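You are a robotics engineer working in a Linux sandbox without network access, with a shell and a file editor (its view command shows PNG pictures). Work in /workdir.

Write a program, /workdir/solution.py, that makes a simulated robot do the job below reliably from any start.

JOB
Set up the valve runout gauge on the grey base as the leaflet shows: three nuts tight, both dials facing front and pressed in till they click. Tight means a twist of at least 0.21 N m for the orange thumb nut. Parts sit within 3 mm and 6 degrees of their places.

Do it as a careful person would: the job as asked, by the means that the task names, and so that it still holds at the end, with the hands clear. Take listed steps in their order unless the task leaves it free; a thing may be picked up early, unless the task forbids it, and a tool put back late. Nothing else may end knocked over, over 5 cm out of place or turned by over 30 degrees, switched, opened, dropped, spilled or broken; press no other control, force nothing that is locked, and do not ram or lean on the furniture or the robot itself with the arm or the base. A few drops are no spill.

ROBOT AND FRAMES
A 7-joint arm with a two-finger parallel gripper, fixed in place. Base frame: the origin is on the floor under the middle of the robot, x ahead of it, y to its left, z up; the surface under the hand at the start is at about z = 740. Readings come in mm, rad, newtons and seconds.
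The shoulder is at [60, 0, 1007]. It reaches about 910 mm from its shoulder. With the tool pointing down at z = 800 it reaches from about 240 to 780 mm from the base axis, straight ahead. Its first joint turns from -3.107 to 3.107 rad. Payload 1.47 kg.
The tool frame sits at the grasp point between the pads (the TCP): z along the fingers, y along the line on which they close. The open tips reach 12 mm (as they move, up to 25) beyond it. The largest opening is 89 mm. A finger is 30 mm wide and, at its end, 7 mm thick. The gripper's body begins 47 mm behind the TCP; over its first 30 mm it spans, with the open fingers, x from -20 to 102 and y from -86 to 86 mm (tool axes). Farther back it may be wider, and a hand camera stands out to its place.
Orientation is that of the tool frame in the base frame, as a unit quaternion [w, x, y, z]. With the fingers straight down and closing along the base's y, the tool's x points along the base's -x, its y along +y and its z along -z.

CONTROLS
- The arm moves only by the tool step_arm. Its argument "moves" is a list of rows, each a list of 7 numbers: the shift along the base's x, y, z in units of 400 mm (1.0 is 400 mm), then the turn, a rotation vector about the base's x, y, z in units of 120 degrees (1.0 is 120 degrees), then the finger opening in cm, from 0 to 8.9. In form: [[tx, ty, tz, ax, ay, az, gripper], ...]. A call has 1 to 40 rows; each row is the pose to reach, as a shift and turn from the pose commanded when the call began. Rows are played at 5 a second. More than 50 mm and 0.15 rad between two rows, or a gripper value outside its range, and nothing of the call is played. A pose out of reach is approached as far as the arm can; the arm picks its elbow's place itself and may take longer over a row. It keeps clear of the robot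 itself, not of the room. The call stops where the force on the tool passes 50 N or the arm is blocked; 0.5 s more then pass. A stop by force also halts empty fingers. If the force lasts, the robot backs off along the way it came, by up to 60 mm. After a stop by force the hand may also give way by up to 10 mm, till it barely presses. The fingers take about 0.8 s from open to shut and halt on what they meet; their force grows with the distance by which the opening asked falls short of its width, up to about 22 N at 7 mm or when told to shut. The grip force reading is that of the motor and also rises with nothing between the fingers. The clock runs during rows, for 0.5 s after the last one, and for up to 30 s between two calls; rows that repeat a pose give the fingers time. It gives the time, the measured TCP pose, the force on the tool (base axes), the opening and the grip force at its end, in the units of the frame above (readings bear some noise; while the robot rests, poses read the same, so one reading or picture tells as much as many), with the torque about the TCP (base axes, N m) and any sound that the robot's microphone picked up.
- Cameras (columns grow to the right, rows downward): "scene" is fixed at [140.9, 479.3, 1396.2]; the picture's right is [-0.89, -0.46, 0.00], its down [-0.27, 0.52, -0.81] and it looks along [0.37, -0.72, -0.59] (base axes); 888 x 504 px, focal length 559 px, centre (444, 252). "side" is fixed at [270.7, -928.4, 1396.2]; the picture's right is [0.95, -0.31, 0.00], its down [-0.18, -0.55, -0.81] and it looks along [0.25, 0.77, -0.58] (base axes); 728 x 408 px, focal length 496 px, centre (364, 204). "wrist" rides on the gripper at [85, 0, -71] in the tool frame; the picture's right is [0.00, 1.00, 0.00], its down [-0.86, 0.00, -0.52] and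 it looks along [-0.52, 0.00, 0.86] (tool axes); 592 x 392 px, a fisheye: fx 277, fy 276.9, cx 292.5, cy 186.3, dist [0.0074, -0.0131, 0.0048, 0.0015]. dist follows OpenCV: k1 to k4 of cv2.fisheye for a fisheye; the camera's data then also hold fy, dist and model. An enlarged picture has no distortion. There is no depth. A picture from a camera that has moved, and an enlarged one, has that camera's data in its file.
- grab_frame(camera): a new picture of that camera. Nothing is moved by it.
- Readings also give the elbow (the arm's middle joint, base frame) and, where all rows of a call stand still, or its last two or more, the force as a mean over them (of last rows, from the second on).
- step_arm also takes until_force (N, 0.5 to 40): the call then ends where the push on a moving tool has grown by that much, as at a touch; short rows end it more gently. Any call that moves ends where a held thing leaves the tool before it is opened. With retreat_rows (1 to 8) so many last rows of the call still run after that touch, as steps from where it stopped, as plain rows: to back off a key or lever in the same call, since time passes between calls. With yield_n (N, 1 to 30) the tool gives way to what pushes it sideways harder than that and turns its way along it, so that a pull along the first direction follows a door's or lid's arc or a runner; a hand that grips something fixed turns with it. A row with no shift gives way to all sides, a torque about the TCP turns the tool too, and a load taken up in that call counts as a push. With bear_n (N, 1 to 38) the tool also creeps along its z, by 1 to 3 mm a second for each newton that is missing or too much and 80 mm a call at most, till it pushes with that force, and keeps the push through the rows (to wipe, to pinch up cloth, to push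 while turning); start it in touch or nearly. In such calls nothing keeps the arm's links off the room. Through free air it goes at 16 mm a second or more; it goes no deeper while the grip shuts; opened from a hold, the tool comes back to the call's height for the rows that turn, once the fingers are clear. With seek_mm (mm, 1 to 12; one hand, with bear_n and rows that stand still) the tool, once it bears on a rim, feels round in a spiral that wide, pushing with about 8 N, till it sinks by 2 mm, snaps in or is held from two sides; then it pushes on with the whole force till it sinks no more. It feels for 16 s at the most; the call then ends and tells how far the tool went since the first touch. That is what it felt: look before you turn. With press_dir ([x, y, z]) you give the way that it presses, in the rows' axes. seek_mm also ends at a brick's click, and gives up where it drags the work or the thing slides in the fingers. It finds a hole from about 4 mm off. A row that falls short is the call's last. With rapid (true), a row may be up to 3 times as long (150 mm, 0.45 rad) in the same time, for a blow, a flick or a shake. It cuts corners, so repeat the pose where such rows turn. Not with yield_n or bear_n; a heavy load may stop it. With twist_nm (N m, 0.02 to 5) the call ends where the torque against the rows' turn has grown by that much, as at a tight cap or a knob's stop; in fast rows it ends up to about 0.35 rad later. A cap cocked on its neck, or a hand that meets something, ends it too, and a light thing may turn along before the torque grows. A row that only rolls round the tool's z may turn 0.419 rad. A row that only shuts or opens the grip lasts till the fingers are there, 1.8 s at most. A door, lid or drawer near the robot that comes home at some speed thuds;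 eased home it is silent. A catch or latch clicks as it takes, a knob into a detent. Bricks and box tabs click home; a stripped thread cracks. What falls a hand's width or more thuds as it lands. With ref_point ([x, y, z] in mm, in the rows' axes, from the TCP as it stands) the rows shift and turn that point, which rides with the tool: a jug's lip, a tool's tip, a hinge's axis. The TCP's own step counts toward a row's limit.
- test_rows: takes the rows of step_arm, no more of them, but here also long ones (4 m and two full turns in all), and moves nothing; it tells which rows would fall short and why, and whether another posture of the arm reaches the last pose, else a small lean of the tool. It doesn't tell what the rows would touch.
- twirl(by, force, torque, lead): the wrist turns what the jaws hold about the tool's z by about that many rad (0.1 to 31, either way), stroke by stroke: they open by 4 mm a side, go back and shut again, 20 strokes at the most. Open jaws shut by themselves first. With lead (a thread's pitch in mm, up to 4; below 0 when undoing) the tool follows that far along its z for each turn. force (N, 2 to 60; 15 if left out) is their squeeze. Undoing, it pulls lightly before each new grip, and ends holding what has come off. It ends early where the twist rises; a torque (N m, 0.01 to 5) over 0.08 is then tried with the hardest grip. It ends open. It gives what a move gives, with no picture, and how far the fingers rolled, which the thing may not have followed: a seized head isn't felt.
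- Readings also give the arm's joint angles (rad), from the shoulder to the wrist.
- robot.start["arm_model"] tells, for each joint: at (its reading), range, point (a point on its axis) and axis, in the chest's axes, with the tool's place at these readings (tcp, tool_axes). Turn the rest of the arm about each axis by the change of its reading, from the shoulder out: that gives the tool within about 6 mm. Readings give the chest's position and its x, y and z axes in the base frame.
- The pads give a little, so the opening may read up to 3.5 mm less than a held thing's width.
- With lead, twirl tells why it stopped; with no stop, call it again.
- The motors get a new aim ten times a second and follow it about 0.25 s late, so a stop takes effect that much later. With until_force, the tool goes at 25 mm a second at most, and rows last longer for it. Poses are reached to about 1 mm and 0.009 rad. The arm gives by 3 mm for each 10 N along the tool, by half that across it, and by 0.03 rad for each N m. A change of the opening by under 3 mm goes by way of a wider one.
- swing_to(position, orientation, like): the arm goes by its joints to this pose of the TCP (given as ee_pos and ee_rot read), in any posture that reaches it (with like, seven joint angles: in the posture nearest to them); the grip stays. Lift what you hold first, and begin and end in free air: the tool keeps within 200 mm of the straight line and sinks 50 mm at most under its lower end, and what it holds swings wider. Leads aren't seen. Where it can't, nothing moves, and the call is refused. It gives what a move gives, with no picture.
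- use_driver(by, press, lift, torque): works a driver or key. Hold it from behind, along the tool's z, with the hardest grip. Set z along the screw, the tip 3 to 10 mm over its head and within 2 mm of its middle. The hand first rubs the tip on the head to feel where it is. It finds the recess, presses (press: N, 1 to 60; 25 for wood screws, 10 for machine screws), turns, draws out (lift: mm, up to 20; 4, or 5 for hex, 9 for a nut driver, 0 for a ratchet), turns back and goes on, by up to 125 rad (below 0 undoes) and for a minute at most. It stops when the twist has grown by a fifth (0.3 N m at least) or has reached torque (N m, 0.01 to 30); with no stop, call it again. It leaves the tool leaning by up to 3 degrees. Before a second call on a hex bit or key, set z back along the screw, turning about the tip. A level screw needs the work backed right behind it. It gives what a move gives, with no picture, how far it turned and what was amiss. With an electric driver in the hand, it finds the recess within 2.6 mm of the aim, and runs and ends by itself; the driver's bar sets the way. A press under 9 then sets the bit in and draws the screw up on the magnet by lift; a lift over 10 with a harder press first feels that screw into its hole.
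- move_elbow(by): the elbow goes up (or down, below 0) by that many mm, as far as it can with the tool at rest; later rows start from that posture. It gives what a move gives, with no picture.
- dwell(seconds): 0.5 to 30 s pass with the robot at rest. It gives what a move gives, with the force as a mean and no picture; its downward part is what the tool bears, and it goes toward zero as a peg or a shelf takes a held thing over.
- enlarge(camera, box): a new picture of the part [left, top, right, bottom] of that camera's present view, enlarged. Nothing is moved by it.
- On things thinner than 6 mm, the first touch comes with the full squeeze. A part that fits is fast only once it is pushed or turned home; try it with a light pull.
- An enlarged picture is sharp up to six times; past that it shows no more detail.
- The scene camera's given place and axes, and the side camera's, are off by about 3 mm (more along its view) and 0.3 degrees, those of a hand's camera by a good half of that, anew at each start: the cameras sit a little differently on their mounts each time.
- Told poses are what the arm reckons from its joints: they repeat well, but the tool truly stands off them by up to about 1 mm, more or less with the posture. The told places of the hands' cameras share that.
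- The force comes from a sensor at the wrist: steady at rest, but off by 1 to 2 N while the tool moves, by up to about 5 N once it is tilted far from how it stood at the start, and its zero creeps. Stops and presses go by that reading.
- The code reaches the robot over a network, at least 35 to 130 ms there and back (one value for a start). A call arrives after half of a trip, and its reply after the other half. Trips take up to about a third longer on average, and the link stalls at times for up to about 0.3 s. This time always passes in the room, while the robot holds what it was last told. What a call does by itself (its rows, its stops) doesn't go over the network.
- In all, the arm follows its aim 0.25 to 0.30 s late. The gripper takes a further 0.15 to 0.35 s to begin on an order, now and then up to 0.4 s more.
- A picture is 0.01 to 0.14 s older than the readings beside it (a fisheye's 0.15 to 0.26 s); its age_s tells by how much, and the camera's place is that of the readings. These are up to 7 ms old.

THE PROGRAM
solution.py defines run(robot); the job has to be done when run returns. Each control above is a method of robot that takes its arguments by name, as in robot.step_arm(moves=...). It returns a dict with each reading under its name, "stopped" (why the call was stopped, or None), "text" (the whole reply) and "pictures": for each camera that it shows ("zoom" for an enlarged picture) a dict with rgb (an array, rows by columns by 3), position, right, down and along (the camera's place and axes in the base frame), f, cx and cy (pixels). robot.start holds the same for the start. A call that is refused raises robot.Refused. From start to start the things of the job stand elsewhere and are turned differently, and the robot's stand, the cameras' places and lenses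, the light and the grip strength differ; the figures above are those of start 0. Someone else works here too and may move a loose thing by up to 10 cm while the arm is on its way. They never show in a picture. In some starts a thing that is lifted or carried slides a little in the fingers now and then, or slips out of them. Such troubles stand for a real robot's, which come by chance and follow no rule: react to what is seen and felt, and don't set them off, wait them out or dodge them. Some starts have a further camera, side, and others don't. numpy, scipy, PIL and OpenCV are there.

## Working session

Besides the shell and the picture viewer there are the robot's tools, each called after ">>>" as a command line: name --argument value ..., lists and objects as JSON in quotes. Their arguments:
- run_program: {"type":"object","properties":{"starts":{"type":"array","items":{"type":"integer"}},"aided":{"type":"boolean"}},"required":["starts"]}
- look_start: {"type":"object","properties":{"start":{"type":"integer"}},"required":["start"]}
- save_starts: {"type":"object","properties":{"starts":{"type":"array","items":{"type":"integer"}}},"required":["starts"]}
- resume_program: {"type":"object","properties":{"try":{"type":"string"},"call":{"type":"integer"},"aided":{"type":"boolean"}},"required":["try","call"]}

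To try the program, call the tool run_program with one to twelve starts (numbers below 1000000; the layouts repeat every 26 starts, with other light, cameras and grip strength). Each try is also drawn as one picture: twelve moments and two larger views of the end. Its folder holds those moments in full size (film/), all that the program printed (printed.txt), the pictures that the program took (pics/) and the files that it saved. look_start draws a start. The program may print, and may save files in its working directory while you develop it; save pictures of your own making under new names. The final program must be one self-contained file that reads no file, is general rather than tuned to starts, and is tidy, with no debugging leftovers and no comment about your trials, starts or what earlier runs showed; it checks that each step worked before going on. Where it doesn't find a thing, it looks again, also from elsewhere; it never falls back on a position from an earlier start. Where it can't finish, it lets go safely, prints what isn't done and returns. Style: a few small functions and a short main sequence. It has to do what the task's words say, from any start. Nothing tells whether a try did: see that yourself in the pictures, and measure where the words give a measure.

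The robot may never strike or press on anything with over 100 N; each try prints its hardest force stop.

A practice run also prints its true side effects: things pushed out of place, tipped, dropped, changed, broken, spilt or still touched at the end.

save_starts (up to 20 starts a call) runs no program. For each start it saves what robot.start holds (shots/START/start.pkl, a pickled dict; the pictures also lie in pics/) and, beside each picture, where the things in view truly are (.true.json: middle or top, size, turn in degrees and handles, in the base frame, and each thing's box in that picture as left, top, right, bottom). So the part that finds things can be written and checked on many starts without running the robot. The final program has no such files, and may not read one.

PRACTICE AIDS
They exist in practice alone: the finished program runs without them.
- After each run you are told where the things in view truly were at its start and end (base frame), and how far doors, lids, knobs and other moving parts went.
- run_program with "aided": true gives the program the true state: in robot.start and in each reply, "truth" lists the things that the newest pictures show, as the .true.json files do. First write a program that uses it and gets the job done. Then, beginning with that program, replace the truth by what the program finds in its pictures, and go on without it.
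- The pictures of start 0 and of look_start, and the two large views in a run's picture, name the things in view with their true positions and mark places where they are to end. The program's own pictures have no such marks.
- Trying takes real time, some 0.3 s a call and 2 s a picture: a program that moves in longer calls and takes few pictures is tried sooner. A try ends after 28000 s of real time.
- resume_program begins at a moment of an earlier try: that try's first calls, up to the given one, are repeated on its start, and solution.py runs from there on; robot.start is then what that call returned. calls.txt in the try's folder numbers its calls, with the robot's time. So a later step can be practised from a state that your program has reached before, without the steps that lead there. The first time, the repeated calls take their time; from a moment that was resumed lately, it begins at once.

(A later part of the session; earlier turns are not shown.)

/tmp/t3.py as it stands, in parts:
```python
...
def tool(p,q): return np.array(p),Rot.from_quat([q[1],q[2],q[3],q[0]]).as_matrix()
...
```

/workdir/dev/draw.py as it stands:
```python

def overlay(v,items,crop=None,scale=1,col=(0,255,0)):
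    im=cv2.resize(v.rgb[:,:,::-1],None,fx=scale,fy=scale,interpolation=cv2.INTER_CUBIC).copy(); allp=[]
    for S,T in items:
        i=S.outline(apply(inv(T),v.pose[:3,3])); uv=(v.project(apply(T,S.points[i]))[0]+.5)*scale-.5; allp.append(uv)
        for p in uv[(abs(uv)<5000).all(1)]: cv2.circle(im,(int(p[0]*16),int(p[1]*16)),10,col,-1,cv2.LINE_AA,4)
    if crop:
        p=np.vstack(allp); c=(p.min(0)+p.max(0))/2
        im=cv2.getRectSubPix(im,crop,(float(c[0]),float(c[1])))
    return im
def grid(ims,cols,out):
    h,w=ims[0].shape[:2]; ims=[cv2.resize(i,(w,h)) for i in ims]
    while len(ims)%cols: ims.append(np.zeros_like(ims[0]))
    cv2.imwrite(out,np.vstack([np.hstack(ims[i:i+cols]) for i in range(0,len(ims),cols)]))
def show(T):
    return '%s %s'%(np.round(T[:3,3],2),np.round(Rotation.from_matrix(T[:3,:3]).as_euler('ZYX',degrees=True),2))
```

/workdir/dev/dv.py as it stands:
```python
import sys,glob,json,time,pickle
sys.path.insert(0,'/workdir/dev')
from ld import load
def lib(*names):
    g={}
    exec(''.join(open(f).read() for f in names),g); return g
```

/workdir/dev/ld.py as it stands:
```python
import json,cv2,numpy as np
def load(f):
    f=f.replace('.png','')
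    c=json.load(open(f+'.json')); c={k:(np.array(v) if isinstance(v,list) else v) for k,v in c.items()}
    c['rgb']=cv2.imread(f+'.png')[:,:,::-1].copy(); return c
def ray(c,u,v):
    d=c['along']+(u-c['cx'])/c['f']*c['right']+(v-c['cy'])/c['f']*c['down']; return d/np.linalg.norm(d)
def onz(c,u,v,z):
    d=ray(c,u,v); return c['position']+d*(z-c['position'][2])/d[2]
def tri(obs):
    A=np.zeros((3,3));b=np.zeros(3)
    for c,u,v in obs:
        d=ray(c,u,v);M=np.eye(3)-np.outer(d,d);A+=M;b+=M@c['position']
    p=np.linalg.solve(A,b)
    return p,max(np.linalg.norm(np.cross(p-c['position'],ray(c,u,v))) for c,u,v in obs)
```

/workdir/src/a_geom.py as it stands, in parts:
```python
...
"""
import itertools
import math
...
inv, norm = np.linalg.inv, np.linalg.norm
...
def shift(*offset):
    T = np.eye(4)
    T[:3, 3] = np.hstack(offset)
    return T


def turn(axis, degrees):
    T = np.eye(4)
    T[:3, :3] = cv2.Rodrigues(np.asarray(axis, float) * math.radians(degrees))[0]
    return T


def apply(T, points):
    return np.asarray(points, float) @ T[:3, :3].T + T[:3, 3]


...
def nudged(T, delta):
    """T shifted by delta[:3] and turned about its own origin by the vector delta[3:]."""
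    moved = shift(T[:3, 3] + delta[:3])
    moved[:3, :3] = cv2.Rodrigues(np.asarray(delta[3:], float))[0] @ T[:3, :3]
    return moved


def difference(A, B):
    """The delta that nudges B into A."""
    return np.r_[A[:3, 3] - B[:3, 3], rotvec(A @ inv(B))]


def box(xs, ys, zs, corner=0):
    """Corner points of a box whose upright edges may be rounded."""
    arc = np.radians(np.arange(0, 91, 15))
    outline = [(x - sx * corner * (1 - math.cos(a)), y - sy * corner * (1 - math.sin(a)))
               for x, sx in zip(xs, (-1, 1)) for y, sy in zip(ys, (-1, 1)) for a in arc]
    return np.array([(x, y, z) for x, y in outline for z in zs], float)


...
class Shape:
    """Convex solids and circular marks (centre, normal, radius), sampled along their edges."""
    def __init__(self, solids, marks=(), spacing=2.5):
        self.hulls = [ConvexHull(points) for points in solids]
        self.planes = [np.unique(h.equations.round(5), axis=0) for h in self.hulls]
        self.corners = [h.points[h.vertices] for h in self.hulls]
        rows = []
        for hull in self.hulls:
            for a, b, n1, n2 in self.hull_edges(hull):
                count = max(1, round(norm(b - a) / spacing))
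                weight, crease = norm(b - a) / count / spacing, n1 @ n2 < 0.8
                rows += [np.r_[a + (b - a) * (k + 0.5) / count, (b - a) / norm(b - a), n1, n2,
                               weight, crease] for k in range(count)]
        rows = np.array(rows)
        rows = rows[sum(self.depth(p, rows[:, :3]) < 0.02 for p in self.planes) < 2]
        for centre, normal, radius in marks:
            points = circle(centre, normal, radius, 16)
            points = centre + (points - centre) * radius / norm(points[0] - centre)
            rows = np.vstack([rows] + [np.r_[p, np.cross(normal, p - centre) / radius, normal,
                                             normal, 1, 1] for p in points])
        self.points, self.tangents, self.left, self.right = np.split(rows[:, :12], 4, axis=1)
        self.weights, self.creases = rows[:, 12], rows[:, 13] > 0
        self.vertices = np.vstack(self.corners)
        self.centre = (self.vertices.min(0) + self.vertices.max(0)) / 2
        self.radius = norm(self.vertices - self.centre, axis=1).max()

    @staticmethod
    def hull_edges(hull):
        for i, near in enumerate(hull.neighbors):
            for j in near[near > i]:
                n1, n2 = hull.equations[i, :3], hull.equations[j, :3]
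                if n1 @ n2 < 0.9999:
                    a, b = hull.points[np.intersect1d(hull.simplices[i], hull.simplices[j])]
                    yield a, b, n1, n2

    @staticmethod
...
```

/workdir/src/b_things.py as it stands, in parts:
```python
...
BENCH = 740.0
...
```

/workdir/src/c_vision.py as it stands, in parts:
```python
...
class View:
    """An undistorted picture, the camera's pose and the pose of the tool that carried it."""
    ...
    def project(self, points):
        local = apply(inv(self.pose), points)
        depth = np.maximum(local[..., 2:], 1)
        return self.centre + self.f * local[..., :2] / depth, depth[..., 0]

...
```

```bash
cd /workdir && python3 -c "
import pickle,json
s=pickle.load(open('shots/0/start.pkl','rb'))
print(s.keys()); print(json.dumps(s['arm_model'])[:1800]); print(s['text'][:900])
for k in (7,8,11,12):
    t=json.load(open(f'shots/{k}/pics/000_scene.true.json'))['things']
    print(k,[ (x['centre'],x['yaw'],x['tilt'],x['foot_top_z']) for x in t if 'dial i' in x['name']], len(t))
"; head -c 1500 runs/006_start0/calls.txt; grep -n "^go" runs/006_start0/printed.txt | head -12
```

```text
dict_keys(['stopped', 'text', 't', 'ee_pos', 'ee_rot', 'contact_force', 'torque', 'finger_gap', 'grip_force', 'joint angles', 'elbow', 'chest position', 'chest axes', 'pictures', 'arm_model'])
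{"at": [-0.60598, -0.50335, 0.26913, 2.09823, 0.12811, 1.53205, 2.76739], "range": [[-3.05433, 3.05433], [-2.02458, 2.05949], [-3.05433, 3.05433], [-0.05236, 3.15905], [-3.05433, 3.05433], [-1.65806, 3.10669], [-3.05433, 3.05433]], "point": [[60.0, 0.0, 0.0], [60.0, 0.0, 0.0], [-56.2, 80.5, 256.7], [-11.8, 66.7, 281.1], [313.2, -50.1, 344.5], [313.2, -50.1, 344.5], [383.9, -77.9, 247.5]], "axis": [[0.0, 0.0, 1.0], [0.5696, 0.8219, 0.0], [-0.3965, 0.2748, 0.8759], [0.3576, 0.925, -0.1283], [0.9302, -0.365, -0.039], [0.3653, 0.9309, -0.0006], [-0.0003, -0.0005, -1.0]], "slides": [false, false, false, false, false, false, false], "tcp": [383.9, -78.0, 97.7], "tool_axes": [[-1.0, -0.0002, 0.0003], [-0.0002, 1.0, -0.0005], [-0.0003, -0.0005, -1.0]]}
t: 0.0
ee_pos: [384.0, -78.1, 1104.8]
ee_rot: [0.0, 0.0, 1.0, 0.0]
contact_force: [0.0, 0.0, 0.0]
torque: [0.0, 0.0, 0.0]
finger_gap: 88.9
grip_force: 0.1
joint angles: [-0.606, -0.503, 0.269, 2.098, 0.127, 1.532, 2.768]
elbow: [-12.0, 67.0, 1288.0]
chest position: [0.0, 0.0, 1007.0]
chest axes: [[1.0, 0.0004, 0.0], [-0.0004, 1.0, 0.0], [0.0, 0.0, 1.0]]
7 [([432.0, -376.0, 749.0], -11.0, 90, [740.0, 758.0]), ([561.0, -222.0, 756.0], 18.0, 75, [723.0, 788.0])] 16
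8 [([425.0, 53.0, 749.0], -6.0, 90, [740.0, 758.0]), ([416.0, -54.0, 754.0], 108.0, 98, [739.0, 769.0])] 16
11 [([848.0, -197.0, 749.0], -172.0, 90, [740.0, 758.0]), ([578.0, 185.0, 755.0], 69.0, 101, [738.0, 773.0])] 15
12 [([568.0, -99.0, 749.0], 145.0, 90, [740.0, 758.0]), ([592.0, -57.0, 761.0], -82.0, 105, [734.0, 787.0])] 14
1 4.4 s step_arm
2 4.5 s enlarge
3 7.2 s step_arm
4 7.2 s enlarge
5 9.9 s step_arm
6 10.0 s enlarge
7 13.6 s step_arm
8 13.7 s enlarge
9 16.3 s step_arm
10 18.3 s step_arm
11 20.1 s step_arm
12 21.8 s step_arm
13 21.9 s enlarge
14 22.7 s step_arm
15 22.8 s enlarge
16 22.9 s enlarge
17 22.9 s enlarge
18 23.1 s enlarge
19 31.3 s step_arm
20 32.9 s step_arm
21 33.0 s enlarge
22 33.9 s step_arm
23 34.0 s enlarge
24 34.1 s enlarge
25 34.2 s enlarge
26 34.3 s enlarge
27 40.9 s step_arm
28 42.5 s step_arm
29 42.6 s enlarge
30 43.5 s step_arm
31 43.5 s enlarge
32 43.6 s enlarge
33 43.7 s enlarge
34 43.8 s enlarge
35 46.5 s step_arm
36 48.3 s step_arm
37 48.4 s enlarge
38 49.4 s step_arm
39 49.5 s enlarge
40 49.6 s enlarge
41 49.7 s enlarge
42 49.8 s enlarge
43 58.1 s step_arm
44 59.7 s step_arm
45 59.8 s enlarge
46 60.7 s step_arm
47 60.8 s enlarge
48 60.9 s enlarge
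49 61.0 s enlarge
50 61.1 s enlarge
51 63.4 s step_arm
52 64.7 s step_arm
53 64.8 s enlarge
54 65.6 s step_arm
55 65.7 s enlarge
56 65.8 s enlarge
57 65.9 s enlarge
58 66.0 s enlarge
59 72.6 s step_arm
60 74.8 s step_arm
61 74.9 s enlarge
62 75.8 s step_arm
63 75.8 s enlarge
64 76.0 s enlarge
65 76.0 s enlarge
66 76.1 s enlarge
67 83.6 s step_arm
68 85.4 s step_arm
69 88.4 s step_arm
70 88.5 s enlarge
71 89.4 s step_arm
72 91.7 s step_arm
73 93.8 s step_arm
74 93.9 s enlarge
75 95.3 s step_arm
1:go [ 373.    35.8 1030.3] err [-0.47 -0.41  0.26] [-0.02 -0.04 -0.1 ] q [-0.112 -0.271 -0.122  2.183  0.436  1.655  0.808] w [403.37   1.31] None [-0.2, 0.1, 0.2] 88.9
3:go [ 372.5   35.4 1030.6] err [0. 0. 0.] [ 0.01 -0.13 -0.14] q [-0.112 -0.271 -0.122  2.183  0.436  1.655  0.808] w [402.97   1.31] None [-0.2, 0.2, 0.2] 49.9
5:go [ 372.5   35.4 1030.6] err [0. 0. 0.] [0. 0. 0.] q [-0.112 -0.271 -0.122  2.183  0.436  1.655  0.808] w [402.31   1.31] None [-0.1, 0.0, 0.1] 20.0
7:go [ 373.    35.8 1030.3] err [ 0.53  0.39 -0.54] [ 0.51 -0.26  0.  ] q [-0.271 -0.264  0.016  2.182  0.466  1.67   2.342] w [403.37   2.88] None [-0.3, 0.0, 0.2] 20.0
9:go [ 373.5   36.2 1029.8] err [0.2 0.  0. ] [-0.22  0.43  0.04] q [-0.271 -0.258  0.017  2.176  0.464  1.674  2.349] w [402.38   2.88] None [-0.3, 0.2, 0.2] 88.9
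10:go [ 500. -200. 1000.] err [-0.4 -0.5 -0.3] [ 0.23 -0.11  0.23] q [-0.403  0.026 -0.026  1.916  0.005  1.199  2.707] w [472.77   2.71] None [0.3, 0.1, 0.1] 88.9
11:go [ 645.8 -200.   940. ] err [-0.15  0.7  -0.1 ] [-0.34  0.11 -0.11] q [-0.319  0.534 -0.007  1.389 -0.005  1.216  2.819] w [572.01   2.81] None [0.3, -0.1, -0.2] 88.9
12:go [ 645.8 -200.   933. ] err [ 0.35 -0.2   0.5 ] [ 0.23 -0.23 -0.11] q [-0.326  0.538 -0.005  1.401  0.009  1.199  2.81 ] w [569.85   2.81] None [0.2, 0.2, 0.1] 88.9
13:go [ 645.8 -200.   940. ] err [-0.45 -0.4   0.2 ] [ 0.    0.23 -0.11] q [-3.230e-01  5.380e-01 -9.000e-03  1.384e+00  2.000e-03  1.223e+00
15:go [ 667.9 -161.7  940. ] err [ 0.62  0.08 -0.2 ] [-0.26  0.02  0.25] q [-0.81   0.742  0.859  1.295 -0.557  1.344 -2.065] w [581.57  -2.35] None [0.0, 0.1, 0.1] 88.9
16:go [ 667.9 -161.7  933. ] err [-0.08  0.08  0.3 ] [ 0.27  0.24 -0.26] q [-0.829  0.761  0.885  1.306 -0.576  1.34  -2.046] w [579.44  -2.35] None [-0.2, 0.0, 0.1] 88.9
17:go [ 667.9 -161.7  940. ] err [-0.67  0.28 -0.3 ] [-0.31 -0.08  0.25] q [-0.829  0.749  0.888  1.306 -0.578  1.346 -2.053] w [581.57  -2.35] None [-0.1, 0.1, 0.1] 88.9
```

```bash
cd /workdir && grep POSE runs/006_start0/printed.txt && cat > dev/t_hand.py <<'EOF'
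import sys; sys.path.insert(0,'dev')
from dv import *
globals().update(lib('src/a_geom.py','src/b_things.py','src/c_vision.py','dev/draw.py'))
import re,ast
def fingertip(gap): return math.sqrt(55**2-(gap/2-9)**2)-30
def hand_boxes(gap):
    h,tip=gap/2,fingertip(gap)
    finger=[(16,h,h+7,tip-39,tip),(7.5,h,h+14,tip-45,tip-8),(14,h-2,h+24,tip-60,tip-41),(14,h-12,h+34,tip-85,tip-49),(7,30,min(h+51,87),-95,tip-58-gap/8)]
    B=[((-x,s*y0,z0),(x,s*y1,z1)) for x,y0,y1,z0,z1 in finger for s in (-1,1)]
    B+=[((-20,-52,-80),(31,52,-45)),((-38,-52,-150),(38,52,-76)),((-53,-53,-300),(53,53,-140)),((-56,-18,-120),(0,18,-77)),
        ((74,-22,-96),(110,22,-62)),((30,-15,-126),(90,15,-85))]
    return np.array(B,float)
poses=[l for l in open('runs/006_start0/printed.txt') if l.startswith('POSE')]
ims=[]
for n,l in zip((2,7,10),[poses[0],poses[2],poses[3]]):
    m=re.findall(r'\[.*?\]',l); p=ast.literal_eval(m[0]); q=ast.literal_eval(m[1]); gap=float(l.split()[-1])
    T=shift(p); T[:3,:3]=Rotation.from_quat(q[1:]+q[:1]).as_matrix()
    v=View(load(f'runs/006_start0/pics/{n:03d}_zoom'),None)
    im=v.rgb[:,:,::-1].copy(); im=np.clip(im*1.8,0,255).astype(np.uint8)
    for lo,hi in hand_boxes(gap):
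        c=np.array(list(itertools.product(*zip(lo,hi)))); uv=v.project(apply(T,c))[0]
        for i in range(8):
            for k in (1,2,4):
                if not i&k: cv2.line(im,tuple(uv[i].astype(int)),tuple(uv[i|k].astype(int)),(0,255,0),1)
    ims.append(cv2.resize(im,(520,470)))
grid(ims,3,'/tmp/h.png')
EOF
python3 dev/t_hand.py
```

```text
POSE [372.5, 35.4, 1030.6] [-0.161, 0.813, -0.493, -0.265] 88.9
POSE [372.5, 35.4, 1030.6] [-0.162, 0.813, -0.494, -0.264] 49.9
POSE [372.5, 35.4, 1030.6] [-0.162, 0.813, -0.494, -0.264] 20.0
POSE [373.5, 36.2, 1029.8] [-0.071, -0.228, 0.922, 0.305] 20.0
```

View /tmp/h.png

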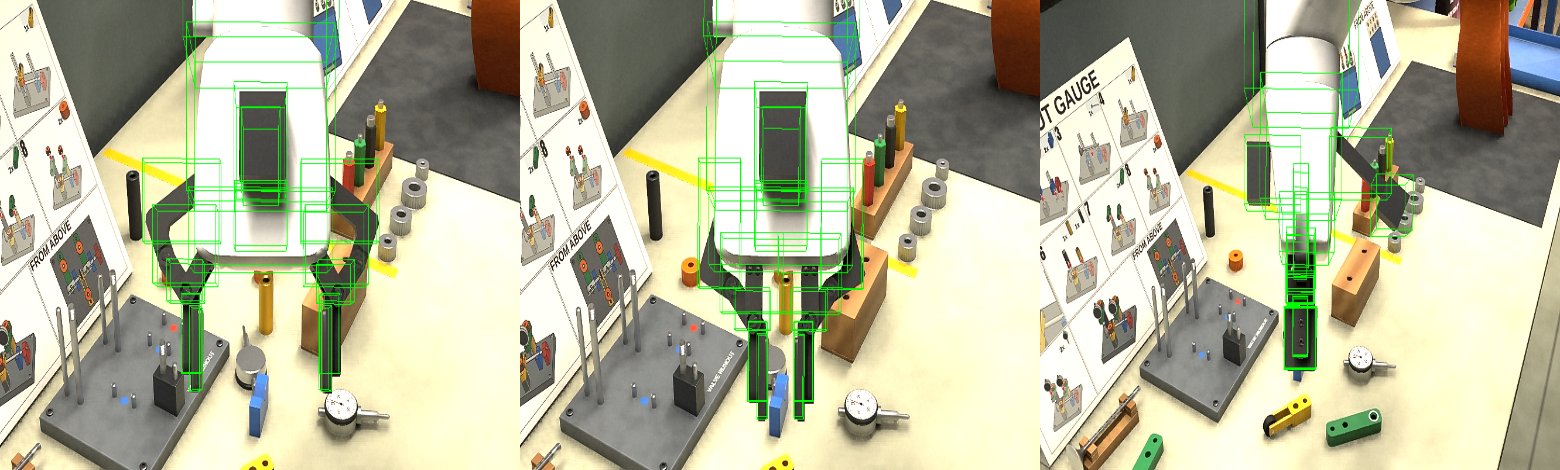

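```bash
cd /workdir && python3 -c "
import json,glob,collections
for k in range(13):
    names={}
    for c in ('scene','side','wrist'):
        try: t=json.load(open(f'shots/{k}/pics/000_{c}.true.json'))['things']
        except Exception: continue
        for x in t: names[(x['name'],tuple(x['centre']))]=x
    print(k,[(n,c,names[n,c]['yaw'],names[n,c]['size']) for n,c in names if not any(w in n for w in ('vee','stop','master','roller','spacer','dial arm','indicator','thumb'))],len(names))
" | cut -c1-420; tail -22 runs/006_start0/printed.txt | cut -c1-200
```

```text
0 [] 14
1 [('dial holder', (498.0, -325.0, 763.0), -90.0, [120.0, 48.0, 46.0]), ('red plug gauge', (548.0, -484.0, 784.0), 90.0, [18.0, 18.0, 73.0])] 16
2 [('dial holder', (498.0, -275.0, 763.0), -90.0, [120.0, 48.0, 46.0])] 15
3 [('green stem seal', (473.0, 285.0, 746.0), 90.0, [15.0, 15.0, 12.0]), ('spring retainer', (528.0, 282.0, 745.0), 90.0, [24.0, 24.0, 10.0])] 16
4 [('dial holder', (498.0, -325.0, 763.0), -90.0, [120.0, 48.0, 46.0])] 15
5 [('green stem seal', (473.0, 335.0, 746.0), 90.0, [15.0, 15.0, 12.0]), ('green stem seal', (473.0, 390.0, 746.0), 90.0, [15.0, 15.0, 12.0])] 16
6 [('green stem seal', (473.0, 335.0, 746.0), 90.0, [15.0, 15.0, 12.0]), ('spring retainer', (528.0, 332.0, 745.0), 90.0, [24.0, 24.0, 10.0])] 16
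7 [('green stem seal', (473.0, 285.0, 746.0), 90.0, [15.0, 15.0, 12.0]), ('spring retainer', (528.0, 282.0, 745.0), 90.0, [24.0, 24.0, 10.0])] 16
8 [('green stem seal', (473.0, 385.0, 746.0), 90.0, [15.0, 15.0, 12.0]), ('green stem seal', (473.0, 440.0, 746.0), 90.0, [15.0, 15.0, 12.0])] 16
9 [('green stem seal', (473.0, 335.0, 746.0), 90.0, [15.0, 15.0, 12.0]), ('valve rest', (660.0, 129.0, 753.0), -74.0, [100.0, 28.0, 27.0])] 16
10 [('dial holder', (498.0, -125.0, 763.0), -90.0, [120.0, 48.0, 46.0])] 15
11 [('green stem seal', (473.0, 485.0, 746.0), 90.0, [15.0, 15.0, 12.0])] 15
12 [] 14
go [ 667.9 -161.7  940. ] err [-0.67  0.28 -0.3 ] [-0.31 -0.08  0.25] q [-0.829  0.749  0.888  1.306 -0.578  1.346 -2.053] w [581.57  -2.35] None [-0.1, 0.1, 0.1] 88.9
go [ 667.9 -238.3  940. ] err [0.92 0.22 0.5 ] [-0.06  0.1  -0.1 ] q [-0.445  0.695  0.119  1.136 -0.08   1.318  1.763] w [604.35   1.72] None [-0.3, -0.1, -0.1] 88.9
go [ 667.9 -238.3  933. ] err [-0.48 -0.28 -0.3 ] [-0.06  0.1   0.  ] q [-0.447  0.689  0.119  1.164 -0.08   1.293  1.761] w [602.3    1.72] None [-0.1, -0.1, 0.1] 88.9
go [ 667.9 -238.3  940. ] err [0.02 0.32 0.4 ] [ 0.27 -0.24  0.  ] q [-0.449  0.684  0.12   1.154 -0.073  1.306  1.758] w [604.35   1.72] None [-0.1, 0.2, -0.2] 88.9
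go [ 581.8 -180.9  940. ] err [-0.25 -0.57 -0.5 ] [ 0.13  0.21 -0.18] q [-0.384  0.04   0.047  2.288  0.264  0.309  2.751] w [380.74   2.94] None [0.0, 0.1, 0.2] 88.9
go [ 581.8 -180.9  891.7] err [-0.35  0.13  0.08] [-0.18  0.13  0.09] q [-0.384  0.138  0.07   2.327  0.353  0.173  2.662] w [369.73   2.93] None [-0.1, 0.1, -0.1] 88.9
go [ 581.8 -180.9  940. ] err [-0.25  0.33 -0.6 ] [ 0.   -0.25  0.15] q [-0.368  0.038  0.035  2.293  0.276  0.3    2.737] w [380.74   2.94] None [-0.3, 0.0, -0.2] 88.9
go [ 690.  -101.7  940. ] err [ 0.5  -0.28 -0.3 ] [ 0.13 -0.12  0.27] q [-0.401  0.653  0.534  1.314 -0.686  1.325 -1.335] w [577.79  -1.69] None [0.2, -0.1, -0.4] 88.9
go [ 690.  -101.7  915.5] err [-0.1   0.12  0.58] [ 0.05 -0.12 -0.23] q [-0.403  0.668  0.522  1.354 -0.696  1.278 -1.302] w [571.39  -1.67] None [-0.1, 0.0, -0.1] 88.9
go [ 690.  -101.7  940. ] err [0.3  0.12 0.3 ] [-0.03 -0.04 -0.24] q [-0.393  0.654  0.524  1.307 -0.681  1.332 -1.332] w [577.79  -1.69] None [-0.1, -0.3, 0.6] 88.9
go [ 690.  -298.3  940. ] err [-1.6000e+00  1.4668e+02 -1.0000e-01] [2.7000e-01 7.0000e-02 1.3325e+02] q [-0.155  1.159  0.194  0.314 -0.452  1.901 -0.911] w [685.68   1.12] None [0.0, -0.2, -0.1] 88.
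go [ 690.  -298.3  915.5] err [ -2.9  146.38  22.88] [ 9.0000e-02 -1.3000e-01  1.3186e+02] q [-0.155  1.159  0.173  0.318 -0.428  1.899 -0.89 ] w [679.79   1.11] None [0.1, -0.1, 0.1] 88.9
go [ 690.  -298.3  940. ] err [ -4.2  144.98  -1.2 ] [-3.0000e-02  1.0000e-02  1.3026e+02] q [-0.168  1.117  0.171  0.391 -0.415  1.873 -0.855] w [685.68   1.12] None [0.3, -0.1, 0.2] 88.9
go [ 676.7 -197.6  940. ] err [-0.55  0.95 -1.2 ] [ 1.01 -0.73  7.01] q [-0.234  1.105 -0.305  0.403  0.23   1.847  2.833] w [652.46   3.01] None [-0.1, -0.1, -0.3] 88.9
go [ 676.7 -197.6  939.1] err [-2.85  1.45 -0.48] [-0.02 -0.13  0.08] q [-0.246  1.134 -0.312  0.344  0.246  1.88   2.957] w [652.2    3.01] None [0.1, 0.1, 0.1] 88.9
go [ 676.7 -197.6  940. ] err [-2.85  1.45 -1.4 ] [-0.02 -0.13  0.08] q [-0.246  1.136 -0.312  0.344  0.246  1.88   2.957] w [652.46   3.01] None [0.0, 0.1, 0.2] 88.9
go [723.5  -7.6 940. ] err [-13.15 -32.31  -1.5 ] [-10.98   1.6  -62.14] q [-0.082  1.082  0.077  0.435 -0.056  1.806 -1.965] w [659.17  -3.03] None [0.2, 0.0, 0.0] 88.9
go [723.5  -7.6 894.9] err [ 0.55 -0.41  0.44] [-0.04  0.01 -0.02] q [-0.065  1.121  0.175  0.496 -0.133  1.703 -2.997] w [647.64  -3.03] None [0.0, 0.2, -0.2] 88.9
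go [723.5  -7.6 940. ] err [ -0.45  -0.11 -30.1 ] [ 0.15 -0.47 -0.15] q [-0.058  1.138  0.173  0.421 -0.129  1.754 -3.002] w [659.17  -3.03] None [-0.1, -0.1, 0.0] 88.9
go [619.5   5.2 940. ] err [-0.31 -0.38  0.5 ] [-0.2   0.06 -0.15] q [-0.119  0.052  0.051  2.349 -0.768  0.059 -2.335] w [351.79  -2.95] None [0.4, 0.1, -0.2] 88.9
go [619.5   5.2 842.9] err [-0.01 -0.08  0.13] [-0.14 -0.06 -0.  ] q [-0.035  0.33  -0.077  2.11  -2.065 -0.007 -1.049] w [344.58  -2.92] None [0.0, 0.0, -0.2] 88.9
go [619.5   5.2 940. ] err [-0.51  0.12 -0.3 ] [0.19 0.03 0.11] q [-0.126  0.054  0.059  2.354 -0.73   0.051 -2.37 ] w [351.79  -2.95] None [0.0, 0.1, -0.3] 88.9
```

```bash
cd /workdir && cat > src/d_arm.py <<'EOF'


# ---------------------------------------------------------------- the arm's reach and bulk

SHOULDER = np.array([60.0, 0.0, 1007.0])
REACH = 641.0
DOWN = turn(X, 180)
CAMERA = shift(85, 0, -71) @ turn(Y, -31.1)


def fingertip(gap):
    """How far the fingers reach beyond the TCP."""
    return math.sqrt(55 ** 2 - (gap / 2 - 9) ** 2) - 30


def hand_boxes(width, gap):
    """Low and high corners of the boxes that hold the hand's half at +y, from width to gap."""
    h, tip = gap / 2, fingertip(width)
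    return np.array([
        ((-16, h, tip - 39), (16, h + 7, tip)), ((-7.5, h, tip - 45), (7.5, h + 14, tip - 8)),
        ((-14, h - 2, tip - 60), (14, h + 24, tip - 41)),
        ((-14, h - 12, tip - 85), (14, h + 34, tip - 49)),
        ((-7, 30, -95), (7, min(h + 51, 87), tip - 58 - gap / 8)),
        ((-20, -52, -80), (31, 52, -45)), ((-38, -52, -150), (38, 52, -76)),
        ((-53, -53, -280), (53, 53, -140)), ((-56, -18, -120), (0, 18, -77)),
        ((74, -22, -96), (110, 22, -62)), ((30, -15, -126), (90, 15, -85))])


@functools.lru_cache(None)
def fingers(gap):
    return Shape([box(*corners.T) * (1, side, 1) for corners in hand_boxes(gap, gap)[:4]
                  for side in (-1, 1)], spacing=50)


def wrists(tools):
    """For tool poses: the wrist's centre, its distance from the shoulder, its bend and its roll."""
    x, y, z, tcp = np.moveaxis(tools[..., :3, :], -1, 0)
    flange = tcp - 247 * z - SHOULDER
    unit = lambda v: v / (norm(v, axis=-1, keepdims=True) + 1e-9)
    across = lambda v: unit(v - (v * z).sum(-1, keepdims=True) * z)
    outward = unit(flange * (1, 1, 0))
    offset = across(outward + 0.5 * Z * (z * outward).sum(-1, keepdims=True).clip(0))
    wrist = flange - 76 * offset
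    far = norm(wrist, axis=-1)
    pitch = (np.arcsin(wrist[..., 2] / far) - 0.22
             - np.arccos(np.clip((far ** 2 + 34700) / (702 * far), -1, 1)))[..., None]
    forearm = np.cos(pitch) * unit(wrist * (1, 1, 0)) + np.sin(pitch) * Z
    return (wrist + SHOULDER, far, np.arccos(np.clip((forearm * z).sum(-1), -1, 1)),
            np.arctan2(-(offset * y).sum(-1), (offset * x).sum(-1)))


def strain(tools):
    """How hard the arm finds these poses; infinite where it can't reach them."""
    _, far, bend, roll = wrists(tools)
    lean = np.degrees(np.arccos(np.clip(-tools[..., 2, 2], -1, 1)))
    cost = ((lean / 45) ** 2 + np.clip((far - 610) / 30, 0, None) + np.clip(2 - bend / 0.25, 0, None)
            + np.clip((abs(roll) - 2.6) / 0.4, 0, None))
    beyond = (far > REACH) | (far < 230) | (lean > 68) | ((abs(roll) > 2.95) & (far > 600))
    return np.where(beyond, np.inf, cost)


def within_reach(T):
    """T, drawn toward the shoulder as far as the arm needs it."""
    for _ in range(4):
        wrist, far = wrists(T)[:2]
        inward = (SHOULDER - wrist) * (1, 1, 0)
        T = shift(inward / norm(inward) * max(far - REACH - 2, 0)) @ T
    return T


def box_distance(points, boxes):
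    outside = np.maximum(np.maximum(boxes[:, 0] - points[:, None], points[:, None] - boxes[:, 1]), 0)
    return math.sqrt(np.einsum("ijk,ijk->ij", outside, outside).min(initial=1e4))


def bench_room(tools, boxes):
    """The height of the hand's lowest corner above the bench."""
    up = tools[..., 2, :3] * 1.0
    up[..., 1] = -abs(up[..., 1])
    lowest = up @ boxes.mean(1).T - abs(up) @ np.ptp(boxes, axis=1).T / 2
    return np.minimum(lowest.min(-1) + tools[..., 2, 3], wrists(tools)[0][..., 2] - 62) - BENCH


def room(tool, boxes, points, enough=20.0):
    """The least distance between the hand and the points, counted up to enough."""
    local = (points - tool[:3, 3]) @ tool[:3, :3]
    local[:, 1] = abs(local[:, 1])
    near = ((local > boxes.min((0, 1)) - enough) & (local < boxes.max((0, 1)) + enough)).all(1)
    return min(box_distance(local[near], boxes), enough)


def to_polar(T):
    """A pose as bearing, radius and height about the shoulder, lean (two numbers) and roll."""
    x, y = T[:2, 3] - SHOULDER[:2]
    local = turn(Z, -math.degrees(math.atan2(y, x))) @ T
    axis = np.cross(-Z, local[:3, 2])
    lean = axis * math.atan2(norm(axis), -local[2, 2]) / (norm(axis) + 1e-12)
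    upright = inv(nudged(DOWN, np.r_[0, 0, 0, lean])) @ local
    return np.r_[math.atan2(y, x), math.hypot(x, y), T[2, 3], lean[:2],
                 math.atan2(upright[1, 0], upright[0, 0])]


def from_polar(polar):
    bearing, radius, height, lean_x, lean_y, roll = polar
    local = nudged(DOWN, np.r_[radius, 0, height, lean_x, lean_y, 0]) @ turn(Z, math.degrees(roll))
    return shift(SHOULDER[:2], 0) @ turn(Z, math.degrees(bearing)) @ local


def sweep(*corners):
    """Poses, one for each row, along straight lines between polar corners."""
    poses = []
    for a, b in zip(corners, corners[1:]):
        marks = [from_polar(a + (b - a) * k / 12) for k in range(13)]
        steps = np.array([difference(B, A) for A, B in zip(marks, marks[1:])])
        count = 12 * max(norm(steps[:, :3], axis=1).max() / 42, norm(steps[:, 3:], axis=1).max() / 0.14)
        count = math.ceil(count - 1e-3)
        poses += [within_reach(from_polar(a + (b - a) * (k + 1) / count)) for k in range(count)]
    return poses


def line(start, goal, step=40.0):
    delta = difference(goal, start)
    count = max(1, math.ceil(norm(delta[:3]) / step), math.ceil(norm(delta[3:]) / 0.13))
    return [nudged(start, delta * (k + 1) / count) for k in range(count)]
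EOF
sed -i 's/^import itertools/import functools\nimport itertools/' src/a_geom.py
cat > dev/t_w.py <<'EOF'
import sys; sys.path.insert(0,'dev')
from dv import *
globals().update(lib('src/a_geom.py','src/b_things.py','src/c_vision.py','src/d_arm.py','dev/draw.py'))
import re
m=pickle.load(open('shots/0/start.pkl','rb'))['arm_model']
def fk(q):
    T=np.eye(4); pts=[]
    for a,p,q0,qq in zip(m['axis'],m['point'],m['at'],q):
        pts.append(apply(T,p)+(0,0,1007))
        a=np.array(a)/norm(a); T=T@shift(p)@turn(a,math.degrees(qq-q0))@shift(-np.array(p))
    t=shift(m['tcp']); t[:3,:3]=np.array(m['tool_axes']).T
    return shift(0,0,1007)@T@t,pts
for f in ('runs/005_start0/printed.txt','runs/006_start0/printed.txt'):
  txt=open(f).read()
  for mm in list(re.finditer(r'q \[([^\]]*)\]',txt))[::4]:
    q=np.array(mm.group(1).split(),float); T,p=fk(q); T[:3,:3]=Rotation.from_matrix(T[:3,:3]).as_matrix()
    w,far,bend,roll=wrists(T); P=to_polar(T)
    assert abs(from_polar(P)-T).max()<1e-6
    print(np.round([norm(p[4]-SHOULDER),far]),np.round([q[5],bend,q[6],roll,P[5],q[4],q[2]],2),np.round(np.degrees(P[3:5])))
EOF
python3 dev/t_w.py | awk 'NR%2==0'
```

```text
[413. 411.] [0.53 0.54 2.62 2.76 2.83 0.25 0.35] [  7. -24.]
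[573. 573.] [1.2  1.21 1.85 1.84 1.91 0.08 0.2 ] [10. -3.]
[351. 346.] [ 0.68  0.7   1.8   2.05  2.22  0.44 -0.25] [ 16. -12.]
[327. 328.] [ 0.99  1.05 -1.64 -1.62 -1.85 -0.19  0.46] [-19.  -6.]
[566. 566.] [ 1.7   1.69 -2.81 -2.94 -2.92 -0.13  0.56] [ 5. 24.]
[468. 467.] [ 1.39  1.37 -2.68 -2.9  -2.87 -0.23  1.03] [ 7. 24.]
[555. 556.] [ 1.63  1.65 -2.69 -2.76 -2.71  0.    0.45] [11. 23.]
[419. 406.] [1.25 1.01 1.3  1.81 1.9  0.75 1.31] [ 9. -3.]
[506. 506.] [ 0.92  0.93  1.83  1.76  1.83 -0.07  0.5 ] [10. -3.]
[614. 609.] [ 1.48  1.26 -1.78 -2.11 -2.16 -0.91  1.02] [-8. -5.]
[443. 440.] [0.87 0.87 1.9  2.08 2.22 0.37 0.25] [ 16. -12.]
[414. 400.] [ 0.42  0.29 -2.41 -2.99 -3.01 -0.81  0.92] [ -3. -25.]
[411. 407.] [1.67 1.67 2.35 2.53 2.78 0.46 0.02] [34. 13.]
[606. 606.] [ 1.32  1.32  1.76  1.72  1.72 -0.08  0.12] [-0.  0.]
[584. 579.] [ 1.33  1.23 -1.33 -1.59 -1.73 -0.68  0.52] [-20.  -3.]
[648. 648.] [ 1.7   1.72 -3.   -3.03 -3.03 -0.13  0.18] [ 1. 10.]
```

```bash
cd /workdir && python3 - <<'EOF'
s=open('src/a_geom.py').read()
s=s.replace('''        self.radius = norm(self.vertices - self.centre, axis=1).max()
''','''        self.radius = norm(self.vertices - self.centre, axis=1).max()
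        skin = np.vstack([self.points] + [self.scatter(h.points[corners], 2 * spacing)
                                          for h in self.hulls for corners in h.simplices])
        self.skin = skin[np.unique((skin / spacing).round(), axis=0, return_index=True)[1]]

    @staticmethod
    def scatter(triangle, spacing):
        count = math.ceil(norm(triangle - np.roll(triangle, 1, 0), axis=1).max() / spacing)
        a, b = np.triu_indices(count + 1)
        return np.c_[a, b - a, count - b] @ triangle / count
''')
open('src/a_geom.py','w').write(s)
EOF
cat > src/f_hand.py <<'EOF'


# ---------------------------------------------------------------- moving and looking

class Unfinished(Exception):
    """The job can't go on; the message tells why."""


class Hand:
    """The arm, its gripper and its camera."""

    def __init__(self, robot):
        self.robot, self.mount_error = robot, np.eye(4)
        self.note(robot.start)
        self.aim, self.opening = self.tool, self.gap

    def note(self, reply):
        self.reply, self.gap = reply, reply["finger_gap"]
        self.joints, self.force = np.array(reply["joint angles"]), np.array(reply["contact_force"])
        self.tool = shift(reply["ee_pos"])
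        self.tool[:3, :3] = Rotation.from_quat(np.roll(reply["ee_rot"], -1)).as_matrix()

    def play(self, poses, opening=None, rest=0, **options):
        """Runs through the poses; tells whether the arm got to the last one."""
        self.opening = self.opening if opening is None else opening
        poses = list(poses) + [poses[-1]] * rest
        for first in range(0, len(poses), 40):
            part = poses[first:first + 40]
            scale = np.repeat([400, math.radians(120)], 3)
            rows = [[*map(float, difference(T, self.aim) / scale), min(self.opening / 10, 8.9)]
                    for T in part]
            self.note(self.robot.step_arm(moves=rows, **options))
            miss = difference(part[-1], self.tool)
            if self.reply["stopped"] or norm(miss[:3]) > 5 or norm(miss[3:]) > 0.06:
                self.aim = self.tool
                return False
            self.aim = part[-1]
        return True

    def move(self, goal, step=40.0, **options):
        return self.play(line(self.aim, goal, step), **options)

    def routes(self, goal):
        """Ways to goal as (up, across, down), the lowest and straightest first."""
        start, end = to_polar(self.aim), to_polar(goal)
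        wound = lambda angle, near: angle + math.tau * round((near - angle) / math.tau)
        start[5] = wound(start[5], self.joints[6] + self.joints[4] * max(math.cos(self.joints[5]), 0))
        roll = wrists(goal)[3]
        if abs(wound(roll, start[5])) < math.pi + 0.03:
            roll = wound(roll, start[5])
        end[5] = wound(end[5], roll)
        for rise, radius in sorted(itertools.product(range(0, 300, 25), (900, 600, 480)),
                                   key=lambda way: way[0] - way[1] / 4):
            height = min(max(start[2], end[2]) + rise, max(start[2], end[2], 1150))
            tops = [np.r_[p[0], r, height, p[3:]] for p in (start, end)
                    for r in (p[1], min(p[1], radius))]
            yield sweep(start, tops[0]), sweep(*tops[:2], *tops[:1:-1]), sweep(tops[2], end)

    def travel(self, goal, points, load=None, opening=None, rest=4):
        """Takes the hand to goal over everything on the bench; load holds a held thing's corners."""
        gap = max(self.gap, opening or 0)
        boxes = np.vstack([hand_boxes(0, gap), hand_boxes(0, min(self.gap, opening or gap))[:4]])
        if load is not None:
            load = np.vstack([load, load * (1, -1, 1)])
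            boxes = np.vstack([boxes, [(load.min(0), load.max(0))]])
        for up, across, down in self.routes(goal):
            if all(bench_room(T, boxes) > 15 and room(T, boxes, points) > 15 for T in across):
                path = up + up[-1:] + across + (across[-1:] + down if down else [])
                return self.play(path or [self.aim], opening, rest)
        return False

    def look(self, half=150):
        """A picture of the middle of the hand camera's field, half pixels to each side."""
        reply = self.robot.enlarge(camera="wrist", box=[292 - half, 186 - half, 292 + half, 186 + half])
        return View(reply["pictures"]["zoom"], self.tool, self.mount_error)


def viewpoint(target, distance, heading, tilt):
    """The tool pose from which the hand camera looks at target; tilt 31 looks straight down."""
    return (shift(target) @ turn(Z, heading) @ DOWN @ turn(Y, tilt)
            @ shift(-apply(CAMERA, (0, 0, distance))))


def best_viewpoint(target, distance, near):
    """An easy pose, close to the pose near, for a look at target from above."""
    tilts, headings = np.mgrid[31:0:-10, 0:360:30].reshape(2, -1)
    tools = np.array([viewpoint(target, distance, h, t) for h, t in zip(headings, tilts)])
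    turning = [abs(wrists(T)[3] - wrists(near)[3]) for T in tools]
    cost = np.minimum(strain(tools), wrists(tools)[1] / 50) + (31 - tilts) / 12 + np.array(turning) / 4
    return within_reach(tools[cost.argmin()])
EOF
cat > dev/m_gather.py <<'EOF'


def run(robot):
    import time
    hand = Hand(robot)
    none = np.zeros((0, 3))
    def go(T, pts=none):
        t=time.time(); ok = hand.travel(T, pts, opening=89)
        print('go', ok, np.round(T[:3,3]), np.round(np.degrees(to_polar(T)[3:])), 'err', np.round(difference(hand.tool, T)[:3],2), np.round(np.degrees(difference(hand.tool, T)[3:]),2), hand.joints, hand.reply['elbow'], hand.reply['t'], round(time.time()-t,1))
    print(hand.joints, hand.reply['elbow'])
    go(best_viewpoint((600, 0, BENCH), 510, hand.tool))
    v = hand.look(190)
    fits = [fit(SHAPES['base'], shift(677, y, 756), [v], (10,10,.1,.1,.1,3), reaches=(12,6,3,2)) for y in range(-220, 221, 15)]
    B, share = max(fits, key=lambda f: f[1]); print('base', B[:3,3], share)
    yc = B[1,3] - 10
    pts = apply(B, SHAPES['base'].skin)
    for x, dy in ((440,-260),(440,0),(440,260),(710,260),(710,0),(710,-260)):
        go(best_viewpoint((x, yc+dy, BENCH), 340, hand.tool), pts)
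        hand.look()
    for h in (-100, 0, 100):
        go(within_reach(viewpoint(apply(B,(5,-30,30)), 260, h, 10)), pts)
        hand.look()
EOF
cat > dev/build.sh <<'EOF'
#!/bin/bash
# usage: build.sh [extra main file]   (no argument: the final program)
cd /workdir
if [ -n "$1" ]; then cat $(ls src/*.py | grep -v z_main) "$@" > solution.py; else cat src/*.py > solution.py; fi
python3 -c "import solution"
EOF
chmod +x dev/build.sh; time dev/build.sh dev/m_gather.py; python3 -c "
from solution import *
print({k:len(s.skin) for k,s in SHAPES.items()})
T=best_viewpoint((600,0,740),510,shift(384,-78,1105)@turn(Y,180))
print(T[:3,3],np.degrees(to_polar(T)[3:]),wrists(T)[1:])
for x,dy in ((440,-260),(440,0),(440,260),(710,260),(710,0),(710,-260)):
    T=best_viewpoint((x,dy-186,740),340,T); print(T[:3,3].round(),np.degrees(to_polar(T)[3:]).round(),np.round(wrists(T)[1:],2))
"
```

```text
{'base': 9327, 'leaflet': 1327, 'holder': 2621, 'rest': 1276, 'vee': 539, 'stop': 633, 'valve': 640, 'roller': 921, 'nut': 418, 'black': 826, 'brass': 682, 'arm': 804, 'dial': 1091}
[ 600.           35.40139977 1145.36210851] [-30.93359697   2.02794932  93.75083778] (np.float64(607.006638029207), np.float64(1.7990151558519298), np.float64(1.8234098265162755))
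[ 471. -428.  975.] [-30.   7. 104.] [594.58   1.57   1.95]
[ 458. -155.  975.] [-31.   5.  99.] [435.23   1.35   1.94]
[440. 110. 975.] [-30.   9. 106.] [424.13   1.41   2.06]
[692. 105. 975.] [-29. -11.  69.] [559.82   1.16   1.41]
[ 710. -150.  975.] [-30.  -7.  77.] [601.58   1.32   1.54]
[ 692. -415.  975.] [-14. -28.  27.] [5.954e+02 7.900e-01 5.600e-01]
real	0m1.050s
user	0m1.206s
sys	0m0.071s
```

>>> run_program --starts '[0,7]'

```text
start 0: the program crashed; ended at 4 s after 2 calls; force stops 0; side effects: none; picture: runs/007_start0/film.png
truly, at the start (base frame, mm): blue vee block middle [526.0, -251.0, 755.0], turned 14.0 degrees; blue vee block middle [597.0, 39.0, 755.0], turned -56.0 degrees; red end stop middle [450.0, 134.0, 759.0], turned 141.0 degrees; master valve middle [735.0, -9.0, 765.0], turned -97.0 degrees; yellow roller arm middle [503.0, -162.0, 751.0], turned -33.0 degrees; tall black spacer middle [828.0, -417.0, 773.0], turned 65.0 degrees; green dial arm middle [403.0, -201.0, 747.0], turned -47.0 degrees; short brass spacer middle [578.0, -369.0, 766.0], turned 35.0 degrees; green dial arm middle [660.0, 3.0, 747.0], turned -173.0 degrees; dial indicator middle [573.0, -311.0, 749.0], turned -142.0 degrees; dial indicator middle [419.0, -304.0, 749.0], turned -66.0 degrees; orange thumb nut middle [737.0, -376.0, 748.0], turned -145.0 degrees; orange thumb nut middle [619.0, -441.0, 748.0], turned 99.0 degrees; orange thumb nut middle [631.0, -538.0, 748.0], turned 80.0 degrees
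truly, at the end (base frame, mm): blue vee block middle [526.0, -251.0, 755.0], turned 14.0 degrees; blue vee block middle [597.0, 39.0, 755.0], turned -56.0 degrees; red end stop middle [450.0, 134.0, 759.0], turned 141.0 degrees; master valve middle [735.0, -9.0, 765.0], turned -97.0 degrees; yellow roller arm middle [503.0, -162.0, 751.0], turned -33.0 degrees; tall black spacer middle [828.0, -417.0, 773.0], turned 65.0 degrees; green dial arm middle [403.0, -201.0, 747.0], turned -47.0 degrees; short brass spacer middle [578.0, -369.0, 766.0], turned 35.0 degrees; green dial arm middle [660.0, 3.0, 747.0], turned -173.0 degrees; dial indicator middle [573.0, -311.0, 749.0], turned -142.0 degrees; dial indicator middle [419.0, -304.0, 749.0], turned -66.0 degrees; orange thumb nut middle [737.0, -376.0, 748.0], turned -145.0 degrees; orange thumb nut middle [619.0, -441.0, 748.0], turned 99.0 degrees; orange thumb nut middle [631.0, -538.0, 748.0], turned 80.0 degrees; valve rest middle [735.0, -6.0, 753.0], turned -97.0 degrees; black pivot thumb nut middle [588.0, 182.0, 747.0], turned 90.0 degrees
[-0.606 -0.503  0.269  2.098  0.127  1.532  2.768] [-12.0, 67.0, 1288.0]
go True [ 600.   35. 1145.] [-31.   2.  94.] err [-0.3   0.4   0.44] [-0.26 -0.08  0.02] [-0.105  0.419  0.625  1.11  -0.756  1.894  1.909] [221.2, 14.1, 1256.8] 4.2 4.8
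Traceback (most recent call last):
  File "solution.py", line 525, in run
    v = hand.look(190)
  File "solution.py", line 497, in look
    reply = self.robot.enlarge(camera="wrist", box=[292 - half, 186 - half, 292 + half, 186 + half])
Refused: -4 is not a number from 0 to 392

start 7: the program crashed; ended at 5 s after 2 calls; force stops 0; side effects: none; picture: runs/007_start7/film.png
truly, at the start (base frame, mm): blue vee block middle [689.0, 201.0, 755.0], turned -7.0 degrees; blue vee block middle [569.0, -169.0, 755.0], turned 31.0 degrees; red end stop middle [363.0, -132.0, 759.0], turned 5.0 degrees; master valve middle [721.0, 92.0, 765.0], turned -76.0 degrees; yellow roller arm middle [545.0, -60.0, 751.0], turned -33.0 degrees; tall black spacer middle [732.0, -310.0, 773.0], turned -6.0 degrees; green dial arm middle [629.0, 68.0, 747.0], turned -20.0 degrees; short brass spacer middle [608.0, -398.0, 766.0], turned -74.0 degrees; green dial arm middle [537.0, 140.0, 747.0], turned 157.0 degrees; dial indicator middle [432.0, -376.0, 749.0], turned -11.0 degrees; dial indicator middle [561.0, -222.0, 756.0], turned 18.0 degrees; orange thumb nut middle [649.0, -246.0, 748.0], turned 99.0 degrees; orange thumb nut middle [681.0, -330.0, 748.0], turned 123.0 degrees; orange thumb nut middle [656.0, -411.0, 748.0], turned 173.0 degrees; green stem seal middle [473.0, 285.0, 746.0], turned 90.0 degrees; spring retainer middle [528.0, 282.0, 745.0], turned 90.0 degrees
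truly, at the end (base frame, mm): blue vee block middle [689.0, 201.0, 755.0], turned -7.0 degrees; blue vee block middle [569.0, -169.0, 755.0], turned 31.0 degrees; red end stop middle [363.0, -132.0, 759.0], turned 5.0 degrees; master valve middle [721.0, 92.0, 765.0], turned -76.0 degrees; yellow roller arm middle [545.0, -60.0, 751.0], turned -33.0 degrees; tall black spacer middle [732.0, -310.0, 773.0], turned -6.0 degrees; green dial arm middle [629.0, 68.0, 747.0], turned -20.0 degrees; short brass spacer middle [608.0, -398.0, 766.0], turned -74.0 degrees; green dial arm middle [537.0, 140.0, 747.0], turned 157.0 degrees; dial indicator middle [432.0, -376.0, 749.0], turned -11.0 degrees; dial indicator middle [561.0, -222.0, 756.0], turned 18.0 degrees; orange thumb nut middle [649.0, -246.0, 748.0], turned 99.0 degrees; orange thumb nut middle [681.0, -330.0, 748.0], turned 123.0 degrees; orange thumb nut middle [656.0, -411.0, 748.0], turned 173.0 degrees; leaflet middle [881.0, -105.0, 873.0], turned -92.0 degrees; valve rest middle [721.0, 95.0, 753.0], turned -76.0 degrees
[ 1.168 -0.684 -0.66   2.187 -0.396  1.531 -2.498] [29.9, -152.9, 1260.0]
go True [ 600.  -35. 1145.] [ 31.   2. -94.] err [ 0.3  -0.1   0.14] [ 0.02 -0.04  0.16] [ 0.34   0.567 -1.115  1.075  1.011  2.037 -2.005] [243.0, 15.0, 1242.1] 4.4 4.8
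Traceback (most recent call last):
  File "solution.py", line 525, in run
    v = hand.look(190)
  File "solution.py", line 497, in look
    reply = self.robot.enlarge(camera="wrist", box=[292 - half, 186 - half, 292 + half, 186 + half])
Refused: -4 is not a number from 0 to 392
```

```bash
cd /workdir && python3 - <<'EOF'
s=open('src/f_hand.py').read()
s=s.replace('''        """A picture of the middle of the hand camera's field, half pixels to each side."""
        reply = self.robot.enlarge(camera="wrist", box=[292 - half, 186 - half, 292 + half, 186 + half])''','''        """A square picture of the middle of the hand camera's field, half pixels to each side."""
        reply = self.robot.enlarge(camera="wrist", box=[292 - half, 106, 292 + half, 266])''')
open('src/f_hand.py','w').write(s)
s=open('dev/m_gather.py').read()
s=s.replace("    import time\n","    import time, builtins\n    logf=open('log.txt','w')\n    print=lambda *a: builtins.print(*a,file=logf,flush=True)\n")
open('dev/m_gather.py','w').write(s)
EOF
dev/build.sh dev/m_gather.py
```

```text
(no output)
```

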